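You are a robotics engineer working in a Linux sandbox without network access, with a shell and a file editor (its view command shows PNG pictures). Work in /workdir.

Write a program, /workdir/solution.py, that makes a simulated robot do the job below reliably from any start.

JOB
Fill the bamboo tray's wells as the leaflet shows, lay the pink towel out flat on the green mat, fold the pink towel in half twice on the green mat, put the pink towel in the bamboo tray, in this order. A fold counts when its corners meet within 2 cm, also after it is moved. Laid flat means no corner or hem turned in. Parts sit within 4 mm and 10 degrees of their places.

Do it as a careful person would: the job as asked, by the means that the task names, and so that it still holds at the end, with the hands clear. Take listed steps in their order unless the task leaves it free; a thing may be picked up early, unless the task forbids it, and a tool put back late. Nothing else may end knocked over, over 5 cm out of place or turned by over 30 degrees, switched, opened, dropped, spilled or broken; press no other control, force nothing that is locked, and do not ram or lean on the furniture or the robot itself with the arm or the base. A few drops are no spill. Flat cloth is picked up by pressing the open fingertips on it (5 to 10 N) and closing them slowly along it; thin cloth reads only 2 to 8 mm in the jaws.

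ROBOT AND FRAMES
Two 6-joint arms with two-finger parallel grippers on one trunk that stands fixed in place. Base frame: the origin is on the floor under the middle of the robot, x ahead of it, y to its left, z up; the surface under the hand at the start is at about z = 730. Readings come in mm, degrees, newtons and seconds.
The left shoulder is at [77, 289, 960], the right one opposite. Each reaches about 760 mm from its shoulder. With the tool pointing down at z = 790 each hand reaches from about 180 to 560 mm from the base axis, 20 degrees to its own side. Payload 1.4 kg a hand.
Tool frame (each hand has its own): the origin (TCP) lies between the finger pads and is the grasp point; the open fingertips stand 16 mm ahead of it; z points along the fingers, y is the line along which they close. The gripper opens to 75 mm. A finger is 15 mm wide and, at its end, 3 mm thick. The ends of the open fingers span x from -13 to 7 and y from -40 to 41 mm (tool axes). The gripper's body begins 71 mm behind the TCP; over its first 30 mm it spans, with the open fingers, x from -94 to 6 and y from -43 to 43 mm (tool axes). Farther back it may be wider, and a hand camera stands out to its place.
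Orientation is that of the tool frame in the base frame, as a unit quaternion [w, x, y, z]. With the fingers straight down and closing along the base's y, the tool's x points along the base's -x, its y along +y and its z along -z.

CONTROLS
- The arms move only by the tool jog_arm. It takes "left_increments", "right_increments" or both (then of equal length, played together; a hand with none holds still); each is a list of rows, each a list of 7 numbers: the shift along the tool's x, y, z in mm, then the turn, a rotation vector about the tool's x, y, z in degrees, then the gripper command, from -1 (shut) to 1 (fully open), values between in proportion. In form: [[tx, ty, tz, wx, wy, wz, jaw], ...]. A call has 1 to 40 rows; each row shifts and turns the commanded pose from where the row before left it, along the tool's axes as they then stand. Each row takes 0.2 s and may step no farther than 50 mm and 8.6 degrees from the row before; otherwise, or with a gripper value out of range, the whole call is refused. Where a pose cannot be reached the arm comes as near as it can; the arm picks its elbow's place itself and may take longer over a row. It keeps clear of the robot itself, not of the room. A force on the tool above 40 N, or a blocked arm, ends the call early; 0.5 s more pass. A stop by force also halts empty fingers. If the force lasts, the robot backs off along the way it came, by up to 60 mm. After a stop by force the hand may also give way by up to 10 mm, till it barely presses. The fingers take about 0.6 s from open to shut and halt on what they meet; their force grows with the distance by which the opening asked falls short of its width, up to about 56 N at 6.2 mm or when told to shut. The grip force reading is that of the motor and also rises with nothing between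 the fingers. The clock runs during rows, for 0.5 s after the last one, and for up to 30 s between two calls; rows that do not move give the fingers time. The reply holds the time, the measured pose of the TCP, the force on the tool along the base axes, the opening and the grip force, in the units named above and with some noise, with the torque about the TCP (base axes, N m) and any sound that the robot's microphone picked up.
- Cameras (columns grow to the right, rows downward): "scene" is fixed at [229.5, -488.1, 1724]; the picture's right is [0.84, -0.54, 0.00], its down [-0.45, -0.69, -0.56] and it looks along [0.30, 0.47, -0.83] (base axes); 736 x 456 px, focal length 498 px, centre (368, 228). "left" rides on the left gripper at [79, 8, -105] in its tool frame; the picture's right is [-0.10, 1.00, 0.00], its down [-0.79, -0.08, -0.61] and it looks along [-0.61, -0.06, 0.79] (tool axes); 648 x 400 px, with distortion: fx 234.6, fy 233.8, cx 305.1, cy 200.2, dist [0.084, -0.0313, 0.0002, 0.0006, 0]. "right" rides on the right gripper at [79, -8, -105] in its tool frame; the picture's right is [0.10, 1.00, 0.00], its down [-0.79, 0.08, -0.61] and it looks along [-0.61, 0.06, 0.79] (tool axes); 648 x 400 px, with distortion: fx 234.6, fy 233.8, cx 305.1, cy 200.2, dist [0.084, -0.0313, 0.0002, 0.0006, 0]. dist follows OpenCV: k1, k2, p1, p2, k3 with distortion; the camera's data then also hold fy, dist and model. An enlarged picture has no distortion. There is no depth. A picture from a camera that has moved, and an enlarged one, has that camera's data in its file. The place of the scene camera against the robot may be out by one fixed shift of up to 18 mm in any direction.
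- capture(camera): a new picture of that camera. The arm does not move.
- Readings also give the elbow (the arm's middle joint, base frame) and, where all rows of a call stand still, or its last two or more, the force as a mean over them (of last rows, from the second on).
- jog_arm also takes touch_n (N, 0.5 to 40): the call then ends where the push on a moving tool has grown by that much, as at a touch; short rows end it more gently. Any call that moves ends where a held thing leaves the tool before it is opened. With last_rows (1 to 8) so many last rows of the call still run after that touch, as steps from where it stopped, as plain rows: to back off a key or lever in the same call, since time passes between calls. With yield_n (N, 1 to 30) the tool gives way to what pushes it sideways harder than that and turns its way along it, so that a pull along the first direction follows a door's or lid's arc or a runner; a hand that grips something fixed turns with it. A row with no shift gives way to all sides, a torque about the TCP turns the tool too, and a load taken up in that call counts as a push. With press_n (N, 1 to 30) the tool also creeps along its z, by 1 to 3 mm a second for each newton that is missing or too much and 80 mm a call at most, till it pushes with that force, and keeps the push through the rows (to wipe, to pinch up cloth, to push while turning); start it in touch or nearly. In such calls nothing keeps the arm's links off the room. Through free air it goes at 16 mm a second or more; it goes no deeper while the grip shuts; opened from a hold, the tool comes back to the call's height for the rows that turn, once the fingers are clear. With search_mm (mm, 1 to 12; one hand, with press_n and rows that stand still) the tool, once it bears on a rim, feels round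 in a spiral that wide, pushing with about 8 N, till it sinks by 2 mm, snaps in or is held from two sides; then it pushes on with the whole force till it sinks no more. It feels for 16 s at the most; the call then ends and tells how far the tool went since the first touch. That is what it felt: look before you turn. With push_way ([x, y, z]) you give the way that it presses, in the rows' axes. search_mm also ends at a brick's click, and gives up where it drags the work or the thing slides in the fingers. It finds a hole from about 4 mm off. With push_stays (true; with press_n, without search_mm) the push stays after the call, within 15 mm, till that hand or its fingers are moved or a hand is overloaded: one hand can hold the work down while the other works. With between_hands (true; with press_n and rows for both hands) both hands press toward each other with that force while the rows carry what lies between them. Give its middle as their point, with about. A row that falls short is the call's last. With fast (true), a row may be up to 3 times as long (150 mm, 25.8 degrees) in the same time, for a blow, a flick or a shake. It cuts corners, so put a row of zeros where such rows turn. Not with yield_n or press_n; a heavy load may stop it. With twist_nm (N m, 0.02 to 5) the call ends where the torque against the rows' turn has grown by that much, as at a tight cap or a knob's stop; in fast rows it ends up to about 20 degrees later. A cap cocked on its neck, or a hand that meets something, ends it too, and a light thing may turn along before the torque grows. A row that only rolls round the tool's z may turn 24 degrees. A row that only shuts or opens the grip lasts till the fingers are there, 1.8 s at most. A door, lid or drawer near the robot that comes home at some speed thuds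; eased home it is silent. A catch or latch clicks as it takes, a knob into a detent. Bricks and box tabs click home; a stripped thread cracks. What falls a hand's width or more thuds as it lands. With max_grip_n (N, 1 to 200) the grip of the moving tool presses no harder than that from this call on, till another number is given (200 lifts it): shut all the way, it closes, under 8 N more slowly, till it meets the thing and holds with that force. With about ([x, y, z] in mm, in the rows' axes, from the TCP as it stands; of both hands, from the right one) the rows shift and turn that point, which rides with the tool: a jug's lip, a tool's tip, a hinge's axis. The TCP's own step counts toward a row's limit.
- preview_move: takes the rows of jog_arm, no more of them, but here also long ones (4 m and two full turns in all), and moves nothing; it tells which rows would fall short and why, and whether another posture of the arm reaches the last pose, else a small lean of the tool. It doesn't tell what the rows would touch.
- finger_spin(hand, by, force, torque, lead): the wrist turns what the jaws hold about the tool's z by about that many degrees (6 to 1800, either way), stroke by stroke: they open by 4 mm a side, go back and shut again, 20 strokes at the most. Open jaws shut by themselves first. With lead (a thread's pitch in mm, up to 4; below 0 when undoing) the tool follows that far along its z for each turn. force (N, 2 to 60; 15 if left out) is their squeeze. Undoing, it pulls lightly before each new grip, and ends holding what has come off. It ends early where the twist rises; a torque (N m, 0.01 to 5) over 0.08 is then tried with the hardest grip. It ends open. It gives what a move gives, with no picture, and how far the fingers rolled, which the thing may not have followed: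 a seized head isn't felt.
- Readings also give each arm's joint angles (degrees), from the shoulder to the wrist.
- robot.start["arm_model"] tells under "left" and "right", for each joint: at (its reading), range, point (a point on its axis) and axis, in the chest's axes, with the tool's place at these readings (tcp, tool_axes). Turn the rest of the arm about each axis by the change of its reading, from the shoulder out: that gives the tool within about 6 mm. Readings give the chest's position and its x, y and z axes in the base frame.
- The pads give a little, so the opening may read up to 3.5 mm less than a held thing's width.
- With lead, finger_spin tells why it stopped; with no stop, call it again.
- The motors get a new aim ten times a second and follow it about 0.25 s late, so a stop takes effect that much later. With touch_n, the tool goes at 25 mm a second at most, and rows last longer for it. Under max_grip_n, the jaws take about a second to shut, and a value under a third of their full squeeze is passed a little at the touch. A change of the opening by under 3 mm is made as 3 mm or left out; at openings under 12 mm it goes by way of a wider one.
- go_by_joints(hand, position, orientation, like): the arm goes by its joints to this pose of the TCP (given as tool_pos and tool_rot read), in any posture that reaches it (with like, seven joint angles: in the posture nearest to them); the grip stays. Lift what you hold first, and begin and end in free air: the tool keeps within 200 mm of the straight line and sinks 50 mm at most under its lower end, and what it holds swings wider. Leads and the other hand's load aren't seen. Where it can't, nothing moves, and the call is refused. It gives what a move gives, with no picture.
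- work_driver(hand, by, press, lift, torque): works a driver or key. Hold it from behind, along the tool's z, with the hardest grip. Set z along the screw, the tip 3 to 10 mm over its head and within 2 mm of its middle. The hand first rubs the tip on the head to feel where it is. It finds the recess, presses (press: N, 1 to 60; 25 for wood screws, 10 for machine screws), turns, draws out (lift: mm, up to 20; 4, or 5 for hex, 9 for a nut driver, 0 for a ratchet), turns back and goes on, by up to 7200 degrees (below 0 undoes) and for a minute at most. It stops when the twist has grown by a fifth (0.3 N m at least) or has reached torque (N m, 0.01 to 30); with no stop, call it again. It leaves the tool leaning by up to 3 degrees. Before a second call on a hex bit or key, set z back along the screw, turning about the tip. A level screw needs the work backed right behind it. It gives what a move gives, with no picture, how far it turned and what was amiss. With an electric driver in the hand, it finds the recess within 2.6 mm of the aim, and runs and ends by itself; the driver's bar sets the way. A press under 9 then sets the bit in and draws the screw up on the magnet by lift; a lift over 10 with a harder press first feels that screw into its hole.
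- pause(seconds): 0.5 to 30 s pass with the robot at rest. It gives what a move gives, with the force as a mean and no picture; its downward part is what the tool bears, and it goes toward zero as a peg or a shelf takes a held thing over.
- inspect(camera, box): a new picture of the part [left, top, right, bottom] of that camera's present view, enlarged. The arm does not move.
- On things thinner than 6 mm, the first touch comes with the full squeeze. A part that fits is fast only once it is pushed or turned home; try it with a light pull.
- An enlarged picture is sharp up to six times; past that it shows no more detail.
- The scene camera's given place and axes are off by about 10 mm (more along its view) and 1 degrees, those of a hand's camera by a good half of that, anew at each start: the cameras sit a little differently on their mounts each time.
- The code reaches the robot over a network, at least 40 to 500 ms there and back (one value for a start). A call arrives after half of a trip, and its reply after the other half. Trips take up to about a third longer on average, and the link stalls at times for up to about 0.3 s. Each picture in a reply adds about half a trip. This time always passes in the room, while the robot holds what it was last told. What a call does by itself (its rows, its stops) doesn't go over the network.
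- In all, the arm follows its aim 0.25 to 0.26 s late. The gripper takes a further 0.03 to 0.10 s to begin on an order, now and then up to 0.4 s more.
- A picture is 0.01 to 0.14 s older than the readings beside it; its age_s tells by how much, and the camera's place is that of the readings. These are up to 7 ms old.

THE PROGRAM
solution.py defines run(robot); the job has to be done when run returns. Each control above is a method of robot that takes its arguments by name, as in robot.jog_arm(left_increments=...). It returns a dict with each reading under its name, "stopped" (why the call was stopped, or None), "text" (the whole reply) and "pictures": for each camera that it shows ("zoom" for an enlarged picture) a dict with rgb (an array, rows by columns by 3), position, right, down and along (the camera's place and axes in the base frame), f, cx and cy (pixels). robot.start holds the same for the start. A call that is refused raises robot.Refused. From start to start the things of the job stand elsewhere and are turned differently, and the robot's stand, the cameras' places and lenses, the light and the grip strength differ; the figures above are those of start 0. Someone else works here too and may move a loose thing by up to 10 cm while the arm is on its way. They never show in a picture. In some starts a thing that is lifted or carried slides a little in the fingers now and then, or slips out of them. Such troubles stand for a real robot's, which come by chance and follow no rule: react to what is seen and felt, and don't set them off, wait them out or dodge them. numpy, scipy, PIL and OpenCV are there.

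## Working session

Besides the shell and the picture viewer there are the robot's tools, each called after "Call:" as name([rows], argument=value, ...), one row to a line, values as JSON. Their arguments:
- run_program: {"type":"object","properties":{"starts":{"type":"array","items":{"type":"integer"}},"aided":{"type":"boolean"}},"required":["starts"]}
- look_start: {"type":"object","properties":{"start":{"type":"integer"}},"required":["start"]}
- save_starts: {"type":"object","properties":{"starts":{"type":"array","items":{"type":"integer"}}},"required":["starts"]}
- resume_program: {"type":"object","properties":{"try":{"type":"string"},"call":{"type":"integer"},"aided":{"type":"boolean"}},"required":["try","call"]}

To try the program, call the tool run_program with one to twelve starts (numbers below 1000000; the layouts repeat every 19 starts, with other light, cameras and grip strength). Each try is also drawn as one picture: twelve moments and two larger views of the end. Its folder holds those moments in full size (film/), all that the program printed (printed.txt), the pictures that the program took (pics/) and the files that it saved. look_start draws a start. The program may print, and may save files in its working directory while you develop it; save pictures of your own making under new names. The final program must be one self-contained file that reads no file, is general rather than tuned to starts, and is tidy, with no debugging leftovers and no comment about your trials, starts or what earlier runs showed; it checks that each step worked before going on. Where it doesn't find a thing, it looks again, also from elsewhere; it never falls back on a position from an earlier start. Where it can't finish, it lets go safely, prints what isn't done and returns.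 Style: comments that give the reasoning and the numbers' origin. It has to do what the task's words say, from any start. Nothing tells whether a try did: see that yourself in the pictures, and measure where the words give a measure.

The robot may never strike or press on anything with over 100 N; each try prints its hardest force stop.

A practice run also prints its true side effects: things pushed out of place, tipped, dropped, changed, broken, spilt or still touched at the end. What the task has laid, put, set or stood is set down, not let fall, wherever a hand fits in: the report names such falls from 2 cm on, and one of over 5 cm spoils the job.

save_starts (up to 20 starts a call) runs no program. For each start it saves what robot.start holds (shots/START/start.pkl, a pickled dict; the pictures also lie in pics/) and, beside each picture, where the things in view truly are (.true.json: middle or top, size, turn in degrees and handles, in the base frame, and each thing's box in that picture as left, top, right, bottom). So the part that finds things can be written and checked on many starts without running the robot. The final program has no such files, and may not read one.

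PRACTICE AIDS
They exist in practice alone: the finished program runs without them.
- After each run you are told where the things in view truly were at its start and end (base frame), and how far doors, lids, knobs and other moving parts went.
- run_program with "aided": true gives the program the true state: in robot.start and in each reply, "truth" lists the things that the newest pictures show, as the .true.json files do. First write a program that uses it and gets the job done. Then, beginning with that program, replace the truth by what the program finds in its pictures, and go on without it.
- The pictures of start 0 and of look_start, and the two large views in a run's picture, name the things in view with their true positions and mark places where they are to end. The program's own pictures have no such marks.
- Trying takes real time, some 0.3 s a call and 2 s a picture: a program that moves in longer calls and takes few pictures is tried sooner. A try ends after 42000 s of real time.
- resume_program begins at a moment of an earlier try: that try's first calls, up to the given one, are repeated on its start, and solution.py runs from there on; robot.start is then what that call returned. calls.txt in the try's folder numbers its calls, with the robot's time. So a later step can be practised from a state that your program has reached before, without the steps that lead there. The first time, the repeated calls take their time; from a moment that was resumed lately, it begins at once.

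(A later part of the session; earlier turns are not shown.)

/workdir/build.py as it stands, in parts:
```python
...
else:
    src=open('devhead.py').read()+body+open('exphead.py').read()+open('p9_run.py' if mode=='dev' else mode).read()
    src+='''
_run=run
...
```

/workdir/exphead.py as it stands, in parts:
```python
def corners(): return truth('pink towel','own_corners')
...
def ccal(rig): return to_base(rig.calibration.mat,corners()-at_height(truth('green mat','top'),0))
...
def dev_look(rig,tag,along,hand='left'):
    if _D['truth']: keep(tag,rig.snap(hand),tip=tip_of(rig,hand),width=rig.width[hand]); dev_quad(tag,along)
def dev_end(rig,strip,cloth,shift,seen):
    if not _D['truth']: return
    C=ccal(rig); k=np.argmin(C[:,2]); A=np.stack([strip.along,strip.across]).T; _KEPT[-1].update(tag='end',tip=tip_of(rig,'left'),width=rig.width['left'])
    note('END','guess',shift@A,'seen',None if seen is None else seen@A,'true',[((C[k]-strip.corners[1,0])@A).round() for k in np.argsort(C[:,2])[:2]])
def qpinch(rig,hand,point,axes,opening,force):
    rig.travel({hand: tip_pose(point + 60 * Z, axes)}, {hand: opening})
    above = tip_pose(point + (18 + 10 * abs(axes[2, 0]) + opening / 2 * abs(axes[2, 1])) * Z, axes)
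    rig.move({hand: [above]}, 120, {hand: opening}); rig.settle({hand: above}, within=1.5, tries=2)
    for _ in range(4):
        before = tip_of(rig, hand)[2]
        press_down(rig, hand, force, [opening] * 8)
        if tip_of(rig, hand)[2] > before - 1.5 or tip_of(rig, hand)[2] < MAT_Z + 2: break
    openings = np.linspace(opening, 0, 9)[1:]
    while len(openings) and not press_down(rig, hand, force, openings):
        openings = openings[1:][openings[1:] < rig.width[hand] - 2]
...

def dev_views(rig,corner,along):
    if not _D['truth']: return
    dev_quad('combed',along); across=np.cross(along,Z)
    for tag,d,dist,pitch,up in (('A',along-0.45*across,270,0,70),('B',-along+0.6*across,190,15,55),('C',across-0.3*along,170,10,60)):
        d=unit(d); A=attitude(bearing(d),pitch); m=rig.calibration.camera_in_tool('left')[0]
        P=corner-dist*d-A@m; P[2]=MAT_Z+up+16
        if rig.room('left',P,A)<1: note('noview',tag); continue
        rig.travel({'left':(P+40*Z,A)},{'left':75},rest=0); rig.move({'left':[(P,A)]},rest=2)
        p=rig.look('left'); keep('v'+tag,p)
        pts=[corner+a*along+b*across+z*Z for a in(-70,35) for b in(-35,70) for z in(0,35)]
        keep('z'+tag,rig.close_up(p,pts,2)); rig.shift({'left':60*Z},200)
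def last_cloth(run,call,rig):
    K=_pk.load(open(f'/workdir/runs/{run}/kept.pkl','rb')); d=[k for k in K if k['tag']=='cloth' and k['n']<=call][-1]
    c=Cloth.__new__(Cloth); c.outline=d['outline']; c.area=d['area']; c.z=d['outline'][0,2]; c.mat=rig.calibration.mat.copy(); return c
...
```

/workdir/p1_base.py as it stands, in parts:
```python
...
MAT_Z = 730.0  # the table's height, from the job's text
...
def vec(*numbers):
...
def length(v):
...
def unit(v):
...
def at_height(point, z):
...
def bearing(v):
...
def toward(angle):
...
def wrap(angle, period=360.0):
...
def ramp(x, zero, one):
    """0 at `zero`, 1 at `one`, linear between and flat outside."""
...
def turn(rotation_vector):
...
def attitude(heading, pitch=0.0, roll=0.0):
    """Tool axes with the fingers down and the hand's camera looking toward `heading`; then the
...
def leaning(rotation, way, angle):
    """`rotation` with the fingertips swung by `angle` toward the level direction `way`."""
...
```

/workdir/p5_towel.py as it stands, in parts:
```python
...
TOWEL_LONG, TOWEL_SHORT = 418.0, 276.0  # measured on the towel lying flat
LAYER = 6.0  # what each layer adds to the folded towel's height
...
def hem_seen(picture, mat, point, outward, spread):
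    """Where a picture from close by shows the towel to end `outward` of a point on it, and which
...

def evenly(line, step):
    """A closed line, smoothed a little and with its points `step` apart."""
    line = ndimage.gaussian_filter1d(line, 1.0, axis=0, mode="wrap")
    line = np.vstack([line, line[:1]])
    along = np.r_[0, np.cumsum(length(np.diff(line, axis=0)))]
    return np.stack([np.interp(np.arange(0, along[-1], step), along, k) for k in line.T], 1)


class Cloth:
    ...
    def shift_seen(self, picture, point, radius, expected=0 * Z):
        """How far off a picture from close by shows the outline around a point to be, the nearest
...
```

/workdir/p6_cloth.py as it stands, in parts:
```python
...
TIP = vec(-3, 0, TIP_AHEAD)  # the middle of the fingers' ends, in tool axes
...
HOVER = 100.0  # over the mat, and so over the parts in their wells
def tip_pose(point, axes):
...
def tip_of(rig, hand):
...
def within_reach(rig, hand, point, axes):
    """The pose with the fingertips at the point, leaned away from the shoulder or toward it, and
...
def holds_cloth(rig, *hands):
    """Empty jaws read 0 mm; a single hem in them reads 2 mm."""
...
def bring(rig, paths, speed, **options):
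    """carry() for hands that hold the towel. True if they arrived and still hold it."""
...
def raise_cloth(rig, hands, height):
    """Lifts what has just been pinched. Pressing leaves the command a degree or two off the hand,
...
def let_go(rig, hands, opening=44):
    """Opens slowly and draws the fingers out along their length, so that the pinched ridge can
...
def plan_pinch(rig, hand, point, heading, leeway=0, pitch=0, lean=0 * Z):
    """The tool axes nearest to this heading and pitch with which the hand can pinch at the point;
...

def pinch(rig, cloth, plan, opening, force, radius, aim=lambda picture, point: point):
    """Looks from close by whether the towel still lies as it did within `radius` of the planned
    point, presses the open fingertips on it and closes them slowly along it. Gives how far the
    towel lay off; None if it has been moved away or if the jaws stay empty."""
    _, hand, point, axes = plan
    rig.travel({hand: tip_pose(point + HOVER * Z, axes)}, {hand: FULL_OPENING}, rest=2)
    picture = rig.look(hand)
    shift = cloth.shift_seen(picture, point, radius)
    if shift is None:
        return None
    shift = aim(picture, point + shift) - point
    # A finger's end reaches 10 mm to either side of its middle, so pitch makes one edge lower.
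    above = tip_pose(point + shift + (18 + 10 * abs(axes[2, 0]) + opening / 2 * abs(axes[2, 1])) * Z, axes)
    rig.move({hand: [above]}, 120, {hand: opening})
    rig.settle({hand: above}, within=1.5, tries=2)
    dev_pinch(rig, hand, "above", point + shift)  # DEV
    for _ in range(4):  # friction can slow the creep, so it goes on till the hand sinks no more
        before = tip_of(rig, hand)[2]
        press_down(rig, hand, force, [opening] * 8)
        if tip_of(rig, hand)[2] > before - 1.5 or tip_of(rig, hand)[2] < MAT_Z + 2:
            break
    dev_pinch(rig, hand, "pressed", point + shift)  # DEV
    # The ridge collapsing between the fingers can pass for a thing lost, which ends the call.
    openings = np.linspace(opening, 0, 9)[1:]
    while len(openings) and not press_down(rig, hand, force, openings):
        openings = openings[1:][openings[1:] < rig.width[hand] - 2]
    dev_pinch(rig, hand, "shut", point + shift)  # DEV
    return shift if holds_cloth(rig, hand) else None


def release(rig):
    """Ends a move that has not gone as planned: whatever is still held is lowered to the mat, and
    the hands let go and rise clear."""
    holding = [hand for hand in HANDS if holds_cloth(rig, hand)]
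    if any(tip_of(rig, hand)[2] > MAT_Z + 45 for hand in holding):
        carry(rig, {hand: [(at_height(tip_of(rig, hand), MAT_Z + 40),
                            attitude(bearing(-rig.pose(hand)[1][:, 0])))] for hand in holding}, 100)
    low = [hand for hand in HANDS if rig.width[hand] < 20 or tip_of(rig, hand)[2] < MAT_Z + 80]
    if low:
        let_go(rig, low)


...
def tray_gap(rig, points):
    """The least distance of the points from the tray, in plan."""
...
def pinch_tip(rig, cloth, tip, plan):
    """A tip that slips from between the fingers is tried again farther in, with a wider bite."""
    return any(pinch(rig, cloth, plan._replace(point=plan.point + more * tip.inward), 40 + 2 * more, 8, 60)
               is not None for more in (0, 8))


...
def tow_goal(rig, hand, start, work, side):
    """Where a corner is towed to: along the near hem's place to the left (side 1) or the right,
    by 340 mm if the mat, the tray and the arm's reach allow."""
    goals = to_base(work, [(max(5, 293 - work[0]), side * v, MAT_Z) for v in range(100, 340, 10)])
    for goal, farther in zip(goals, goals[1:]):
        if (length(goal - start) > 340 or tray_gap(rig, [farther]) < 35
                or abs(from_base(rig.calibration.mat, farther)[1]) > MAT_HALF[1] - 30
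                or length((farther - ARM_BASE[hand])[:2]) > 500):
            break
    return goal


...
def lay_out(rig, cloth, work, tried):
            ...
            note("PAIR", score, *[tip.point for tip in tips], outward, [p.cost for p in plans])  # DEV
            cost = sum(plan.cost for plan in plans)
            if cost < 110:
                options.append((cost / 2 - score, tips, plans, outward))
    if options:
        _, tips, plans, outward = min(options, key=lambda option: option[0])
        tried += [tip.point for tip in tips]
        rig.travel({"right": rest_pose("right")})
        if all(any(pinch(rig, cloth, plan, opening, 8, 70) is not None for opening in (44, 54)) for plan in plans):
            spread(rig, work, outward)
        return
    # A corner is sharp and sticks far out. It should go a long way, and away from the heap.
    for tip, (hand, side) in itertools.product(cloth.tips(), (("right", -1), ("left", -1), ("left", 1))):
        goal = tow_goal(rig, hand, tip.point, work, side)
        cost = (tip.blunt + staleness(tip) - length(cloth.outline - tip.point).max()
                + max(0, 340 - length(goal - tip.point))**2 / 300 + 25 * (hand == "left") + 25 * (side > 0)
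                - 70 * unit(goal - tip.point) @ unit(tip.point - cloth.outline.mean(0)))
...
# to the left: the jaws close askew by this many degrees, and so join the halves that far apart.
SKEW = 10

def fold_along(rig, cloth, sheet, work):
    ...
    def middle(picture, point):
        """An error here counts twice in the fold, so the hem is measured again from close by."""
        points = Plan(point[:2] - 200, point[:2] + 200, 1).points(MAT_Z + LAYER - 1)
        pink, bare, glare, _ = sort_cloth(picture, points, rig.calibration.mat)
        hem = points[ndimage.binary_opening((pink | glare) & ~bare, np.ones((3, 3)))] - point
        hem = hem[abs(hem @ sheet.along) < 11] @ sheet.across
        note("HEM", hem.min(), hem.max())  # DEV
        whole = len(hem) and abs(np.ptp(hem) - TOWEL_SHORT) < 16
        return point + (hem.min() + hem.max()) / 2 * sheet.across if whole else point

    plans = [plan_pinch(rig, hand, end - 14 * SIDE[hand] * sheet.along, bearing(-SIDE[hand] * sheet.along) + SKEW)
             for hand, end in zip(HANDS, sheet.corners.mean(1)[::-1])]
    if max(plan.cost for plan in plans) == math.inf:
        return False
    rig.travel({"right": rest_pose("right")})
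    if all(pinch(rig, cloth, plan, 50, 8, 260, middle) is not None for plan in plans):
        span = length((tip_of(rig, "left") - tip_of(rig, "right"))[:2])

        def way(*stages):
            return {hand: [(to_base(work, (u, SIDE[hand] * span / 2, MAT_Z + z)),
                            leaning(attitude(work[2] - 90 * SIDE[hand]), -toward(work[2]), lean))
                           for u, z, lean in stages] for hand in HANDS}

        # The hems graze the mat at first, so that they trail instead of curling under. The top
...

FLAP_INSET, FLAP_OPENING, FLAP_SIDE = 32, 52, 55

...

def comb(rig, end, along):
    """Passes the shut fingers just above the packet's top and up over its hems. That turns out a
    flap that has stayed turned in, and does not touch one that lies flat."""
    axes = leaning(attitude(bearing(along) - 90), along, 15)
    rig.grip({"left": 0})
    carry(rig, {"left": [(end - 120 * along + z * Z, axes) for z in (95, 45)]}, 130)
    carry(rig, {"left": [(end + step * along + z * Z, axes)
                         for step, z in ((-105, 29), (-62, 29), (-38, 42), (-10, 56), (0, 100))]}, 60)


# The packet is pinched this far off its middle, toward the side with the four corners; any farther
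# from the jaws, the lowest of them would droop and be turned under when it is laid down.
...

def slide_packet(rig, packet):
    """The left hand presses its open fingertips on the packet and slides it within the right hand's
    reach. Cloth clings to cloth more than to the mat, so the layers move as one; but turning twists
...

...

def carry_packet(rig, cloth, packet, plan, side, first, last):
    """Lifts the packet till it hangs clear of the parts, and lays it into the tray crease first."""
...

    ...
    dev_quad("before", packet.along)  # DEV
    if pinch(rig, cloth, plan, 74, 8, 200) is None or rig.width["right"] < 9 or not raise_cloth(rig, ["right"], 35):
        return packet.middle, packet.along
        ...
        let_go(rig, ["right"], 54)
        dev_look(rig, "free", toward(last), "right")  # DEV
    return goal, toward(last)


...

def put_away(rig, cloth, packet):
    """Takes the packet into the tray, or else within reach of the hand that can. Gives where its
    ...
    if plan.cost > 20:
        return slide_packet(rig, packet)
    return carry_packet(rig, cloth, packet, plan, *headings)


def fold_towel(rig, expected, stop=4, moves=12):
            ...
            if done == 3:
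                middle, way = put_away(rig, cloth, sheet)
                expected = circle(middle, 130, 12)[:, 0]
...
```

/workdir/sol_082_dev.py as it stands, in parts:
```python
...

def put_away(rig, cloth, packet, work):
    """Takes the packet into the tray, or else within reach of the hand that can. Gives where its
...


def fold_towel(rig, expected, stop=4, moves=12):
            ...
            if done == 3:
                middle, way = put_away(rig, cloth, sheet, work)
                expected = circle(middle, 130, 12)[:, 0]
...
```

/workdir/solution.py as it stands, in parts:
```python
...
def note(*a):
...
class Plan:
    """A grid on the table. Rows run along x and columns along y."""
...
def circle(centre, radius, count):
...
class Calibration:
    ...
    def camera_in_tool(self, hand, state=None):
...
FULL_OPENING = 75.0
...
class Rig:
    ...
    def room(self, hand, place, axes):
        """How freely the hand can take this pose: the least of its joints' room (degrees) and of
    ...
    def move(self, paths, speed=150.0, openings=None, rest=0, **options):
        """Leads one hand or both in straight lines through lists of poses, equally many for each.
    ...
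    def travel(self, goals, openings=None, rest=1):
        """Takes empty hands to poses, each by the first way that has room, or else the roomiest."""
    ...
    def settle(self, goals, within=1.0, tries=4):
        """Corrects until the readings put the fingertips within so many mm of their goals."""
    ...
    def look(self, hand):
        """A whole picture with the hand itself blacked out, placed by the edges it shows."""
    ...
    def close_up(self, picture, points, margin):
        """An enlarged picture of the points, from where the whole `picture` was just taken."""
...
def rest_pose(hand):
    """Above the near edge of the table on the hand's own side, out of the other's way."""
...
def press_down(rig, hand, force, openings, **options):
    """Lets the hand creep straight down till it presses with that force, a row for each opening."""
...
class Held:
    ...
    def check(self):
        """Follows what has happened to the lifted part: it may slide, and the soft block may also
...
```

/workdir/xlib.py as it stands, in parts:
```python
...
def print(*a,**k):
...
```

```bash
cd /workdir && python - <<'E'
import re
s=open('p5_towel.py').read()
s=s.replace('''def evenly(line, step):''','''def corner_seen(picture, mat, corner, outward, hem):
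    """Measures a corner that is known to about a centimetre. Its hem runs the way `hem` and faces
    `outward`. Gives the corner and that way anew, or as they were if an edge is hidden."""
    end = hem_seen(picture, mat, corner - 20 * outward + 45 * hem, outward, 32)
    side = hem_seen(picture, mat, corner - 20 * outward + 28 * hem, -hem, 8)
    if end is None or side is None or end[1] @ outward < 0.95:
        return corner, hem
    hem = unit(hem - (hem @ end[1]) * end[1])
    return end[0] + (side[0] - end[0]) @ hem * hem, hem


def evenly(line, step):''')
open('p5_towel.py','w').write(s)

s=open('p6_cloth.py').read()
# pinch: aim gives point and swing
old=s[s.index('def pinch(rig, cloth'):s.index('    # A finger\'s end reaches 10 mm')]
new='''def pinch(rig, cloth, plan, opening, force, radius, aim=lambda picture, point: (point, 0)):
    """Looks from close by whether the towel still lies as it did within `radius` of the planned
    point, presses the open fingertips on it and closes them slowly along it. `aim` may take a
    better point, and a turn of the hand, from that picture. True if the jaws then hold cloth."""
    _, hand, point, axes = plan
    rig.travel({hand: tip_pose(point + HOVER * Z, axes)}, {hand: FULL_OPENING}, rest=2)
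    picture = rig.look(hand)
    shift = cloth.shift_seen(picture, point, radius)
    if shift is None:
        return False
    point, swing = aim(picture, point + shift)
    if rig.room(hand, *tip_pose(point + 5 * Z, turn(Z * swing) @ axes)) > -1:
        axes = turn(Z * swing) @ axes
'''
s=s.replace(old,new)
a=s.index('    # A finger\'s end reaches 10 mm'); b=s.index('def release(rig)')
s=s[:a]+s[a:b].replace('point + shift','point').replace('return shift if holds_cloth(rig, hand) else None','return holds_cloth(rig, hand)')+s[b:]
s=s.replace(''', 40 + 2 * more, 8, 60)
               is not None for more in (0, 8))''',''', 40 + 2 * more, 8, 60)
               for more in (0, 8))''')
s=s.replace('pinch(rig, cloth, plan, opening, 8, 70) is not None for','pinch(rig, cloth, plan, opening, 8, 70) for')
s=s.replace('pinch(rig, cloth, plan, 50, 8, 260, middle) is not None for','pinch(rig, cloth, plan, 50, 8, 260, middle) for')
s=s.replace('if pinch(rig, cloth, plan, 74, 8, 200) is None or rig.width["right"] < 9 or not raise_cloth(rig, ["right"], 35):','if not (pinch(rig, cloth, plan, 74, 8, 200) and rig.width["right"] > 9 and raise_cloth(rig, ["right"], 35)):')
a=s.index('        points = Plan(point[:2] - 200'); b=s.index('    plans = [plan_pinch(rig, hand, end - 14')
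s=s[:a]+'''        ends = [hem_seen(picture, rig.calibration.mat, point, side * sheet.across, 8) for side in (1, -1)]
        note("HEM", [end and (end[0] - point) @ sheet.across for end in ends])  # DEV
        whole = all(ends) and abs(length(ends[0][0] - ends[1][0]) - TOWEL_SHORT) < 16
        return (ends[0][0] + ends[1][0]) / 2 if whole else point, 0

'''+s[b:]
s=s.replace('SKEW = 10','SKEW = 5')
a=s.index('FLAP_INSET, FLAP_OPENING'); b=s.index('def comb(')
s=s[:a]+'''# The pinch for the second fold: its distance from the strip's end and from its open side, and the
# opening. The outer fingertip just bears on the hems. Ten millimetres farther in, the flap beyond
# the jaws would be too heavy to unroll when it is let go.
FLAP_INSET, FLAP_SIDE, FLAP_OPENING = 30, 60, 54


def fold_across(rig, cloth, strip):
    """The second fold. The left hand pinches a ridge across both layers at the strip's right end
    and turns that end over onto the left one. False if it cannot reach."""
    def inside(corner, hem, inset):
        return corner + FLAP_SIDE * hem + inset * np.cross(Z, hem)

    def aim(picture, point):
        corner, hem = corner_seen(picture, mat, strip.corners[0, 0] + point - plan.point, -strip.along, hems[0])
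        note("AIM", (inside(corner, hem, FLAP_INSET) - point) @ np.stack([strip.along, strip.across]).T, wrap(bearing(hem) - bearing(hems[0])))  # DEV
        return inside(corner, hem, FLAP_INSET), wrap(bearing(hem) - bearing(hems[0]))

    # The strip is a little bowed, so each end is reckoned from its own hem.
    mat, hems = rig.calibration.mat, unit(strip.corners[:, 1] - strip.corners[:, 0])
    plan = plan_pinch(rig, "left", inside(strip.corners[0, 0], hems[0], FLAP_INSET), bearing(hems[0]))
    if plan.cost == math.inf:
        return False
    rig.travel({"right": rest_pose("right")})
    if not pinch(rig, cloth, plan, FLAP_OPENING, 10, 200, aim):
        return True
    start, axes = at_height(tip_of(rig, "left"), MAT_Z), rig.pose("left")[1]

    def way(corner, hem, *stages):
        """Let go, the ridge and the flap beyond it unroll by their length less what has slipped
        under the fingertips. The farther the hand leans over, the less the two layers part in doing
        so; 55 degrees is all that the gripper's body allows at the table."""
        goal = inside(corner, hem, 11.5 - FLAP_INSET - FLAP_OPENING / 2)
        return [(start + part * (goal - start) + z * Z, leaning(attitude(bearing(heading)), np.cross(heading, Z), lean))
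                for part, z, lean in stages for heading in [(1 - part) * -axes[:, 0] + part * hem]]

    # The pinch and the turning drag the strip by about 15 mm, so its left end is measured when the
    # hand is nearly there.
    corner = strip.corners[1, 0] + start - plan.point - 15 * strip.along
    if not (bring(rig, {"left": [(start + 12 * strip.along + 35 * Z, axes)]}, 70)
            and bring(rig, {"left": way(corner, hems[1], (0.2, 88, 16), (0.45, 110, 38), (0.75, 82, 55),
                                        (0.9, 52, 55), (0.99, 36, 55))}, 100, rest=2)):
        return True
    guess = corner  # DEV
    corner, hem = corner_seen(rig.look("left"), mat, corner, strip.along, hems[1])
    dev_end(rig, strip, guess, corner, wrap(bearing(hem) - bearing(hems[1])))  # DEV
    down, = way(corner, hem, (1, 23, 55))
    if bring(rig, {"left": [down]}, 40, rest=1):
        rig.settle({"left": within_reach(rig, "left", *down)}, 2, 2)
        note("W", rig.width["left"], tip_of(rig, "left") - down[0]); dev_look(rig, "down", strip.along)  # DEV
        let_go(rig, ["left"])
        dev_look(rig, "unrolled", strip.along)  # DEV
        dev_views(rig, "left", corner, np.cross(Z, hem))  # DEV
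    return True


'''+s[s.index('# The packet is pinched this far off'):]
a=s.index('def slide_packet('); b=s.index('def carry_packet(')
s=s[:a]+'''def slide_packet(rig, packet, work):
    """The left hand presses its open fingertips on the packet and slides it within the right hand's
    reach, turning it till its hems face that arm. Cloth clings to cloth more than to the mat, so the
    layers move as one, except that the top one gives way toward the crease. So the packet never
    goes crease first: it goes sideways from the table's edge, turns, and only then goes right."""
    turned = wrap(-135 - bearing(packet.along))
    for y in range(130, 300, 15):
        way = vec(work[0] + 150, y, MAT_Z) - packet.middle
        stages = [(packet.middle + way * (ramp(part, 0, 0.4), ramp(part, 0.4, 1), 0), part * turned)
                  for part in np.linspace(0, 1, 6)]
        if tray_gap(rig, np.vstack([circle(place, 130, 16)[:, 0] for place, _ in stages])) > 5:
            break

    def poses(heading, z):
        return [tip_pose(place + z * Z, attitude(heading + angle)) for place, angle in stages]

    heading = max(range(-180, 180, 15), key=lambda h: min(rig.room("left", *pose) for pose in poses(h, 15)))
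    rig.travel({"left": poses(heading, HOVER)[0], "right": rest_pose("right")}, {"left": FULL_OPENING})
    rig.move({"left": poses(heading, 4 * LAYER + 10)[:1]}, 120)
    press_down(rig, "left", 3, [FULL_OPENING] * 8)
    note("SLIDE", stages[-1], heading, tip_of(rig, "left"))  # DEV
    rig.move({"left": poses(heading, tip_of(rig, "left")[2] - MAT_Z)[1:]}, 130, press_n=3)
    note("SLID", tip_of(rig, "left"), rig.reply["left_ft_force"])  # DEV
    rig.shift({"left": 90 * Z}, 120)
    return stages[-1][0], turn(Z * turned) @ packet.along


'''+s[b:]
s=s.replace('def put_away(rig, cloth, packet):','def put_away(rig, cloth, packet, work):').replace('return slide_packet(rig, packet)','return slide_packet(rig, packet, work)').replace('put_away(rig, cloth, sheet)','put_away(rig, cloth, sheet, work)')
s=s.replace('''        dev_look(rig, "free", toward(last), "right")  # DEV
''','''        dev_look(rig, "free", toward(last), "right")  # DEV
        dev_views(rig, "right", None, toward(last))  # DEV
''')
s=s.replace('max(5, 293 - work[0])','max(40, 293 - work[0])')
open('p6_cloth.py','w').write(s)

s=open('exphead.py').read()
a=s.index('def dev_end('); b=s.index('def qpinch')
s=s[:a]+'''def dev_end(rig,strip,guess,seen,swing):
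    if not _D['truth']: return
    C=ccal(rig); A=np.stack([strip.along,strip.across]).T; _KEPT[-1].update(tag='end',tip=tip_of(rig,'left'),width=rig.width['left'])
    note('END','seen-guess',(seen-guess)@A,'swing',swing,'true-seen',[((C[k]-seen)@A).round() for k in np.argsort(C[:,2])[:2]])
'''+s[b:]
a=s.index('def dev_views('); b=s.index('def last_cloth')
s=s[:a]+'''def eye_pose(rig,hand,eye,target):
    m,ma=rig.calibration.camera_in_tool(hand); best=None
    for h,p,r in itertools.product(range(-180,180,15),range(-30,51,10),(0,-20,20,-40,40)):
        A=attitude(h,p,r); P=eye-A@m; l=(target-eye)@A@ma
        if l[2]<=0: continue
        ac,dn=l[0]/l[2],l[1]/l[2]
        if abs(ac)>0.8 or not -0.6<dn<-0.25 or (P+A@TIP)[2]<MAT_Z+45: continue
        c=abs(ac)*30+abs(p)/2+abs(r)/2+abs(wrap(h-bearing(-rig.pose(hand)[1][:,0])))/10
        if (best is None or c<best[0]) and rig.room(hand,P,A)>1: best=c,P,A
    return best and best[1:]
def dev_views(rig,hand,corner,along):
    if not _D['truth']: return
    corner=at_height(ccal(rig).mean(0),MAT_Z+12); across=np.cross(along,Z); d=0.8*along-0.6*across
    for tag,out,up in (('T',30,230),('B',190,220)):
        pose=eye_pose(rig,hand,corner+out*d+up*Z,corner)
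        if pose is None: note('noview',tag); continue
        rig.travel({hand:pose},{hand:75},rest=2)
        p=rig.look(hand); _KEPT[-1].update(tag='v'+tag,along=along)
        pts=[corner+a*along+b*across+z*Z for a in(-60,35) for b in(-35,60) for z in(-12,20)]
        rig.close_up(p,pts,2); _KEPT[-1].update(tag='z'+tag,along=along)
'''+s[b:]
s+='''
import random as _rnd
SKEW=_rnd.SystemRandom().choice((0,5)); note('VAR skew',SKEW)
'''
open('exphead.py','w').write(s)
E
python build.py dev; sed -n '/^def attitude/,/^def to_base/p' p1_base.py; python - <<'E'
import sys; sys.path.insert(0,'/workdir')
import ast; src=open('/workdir/solution.py').read()
try:
    import pyflakes.api; pyflakes.api.check(src,'s')
except ImportError: print('no pyflakes')
E
```

```text
def attitude(heading, pitch=0.0, roll=0.0):
    """Tool axes with the fingers down and the hand's camera looking toward `heading`; then the
    fingertips are swung forward by `pitch` and toward the tool's +y by `roll`."""
    return turn(Z * heading) @ turn(Y * -pitch) @ turn(X * roll) @ np.diag([-1.0, 1.0, -1.0])


def leaning(rotation, way, angle):
    """`rotation` with the fingertips swung by `angle` toward the level direction `way`."""
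    return turn(np.cross(unit(at_height(way, 0)), Z) * angle) @ rotation


def to_base(pose, points):
no pyflakes
```

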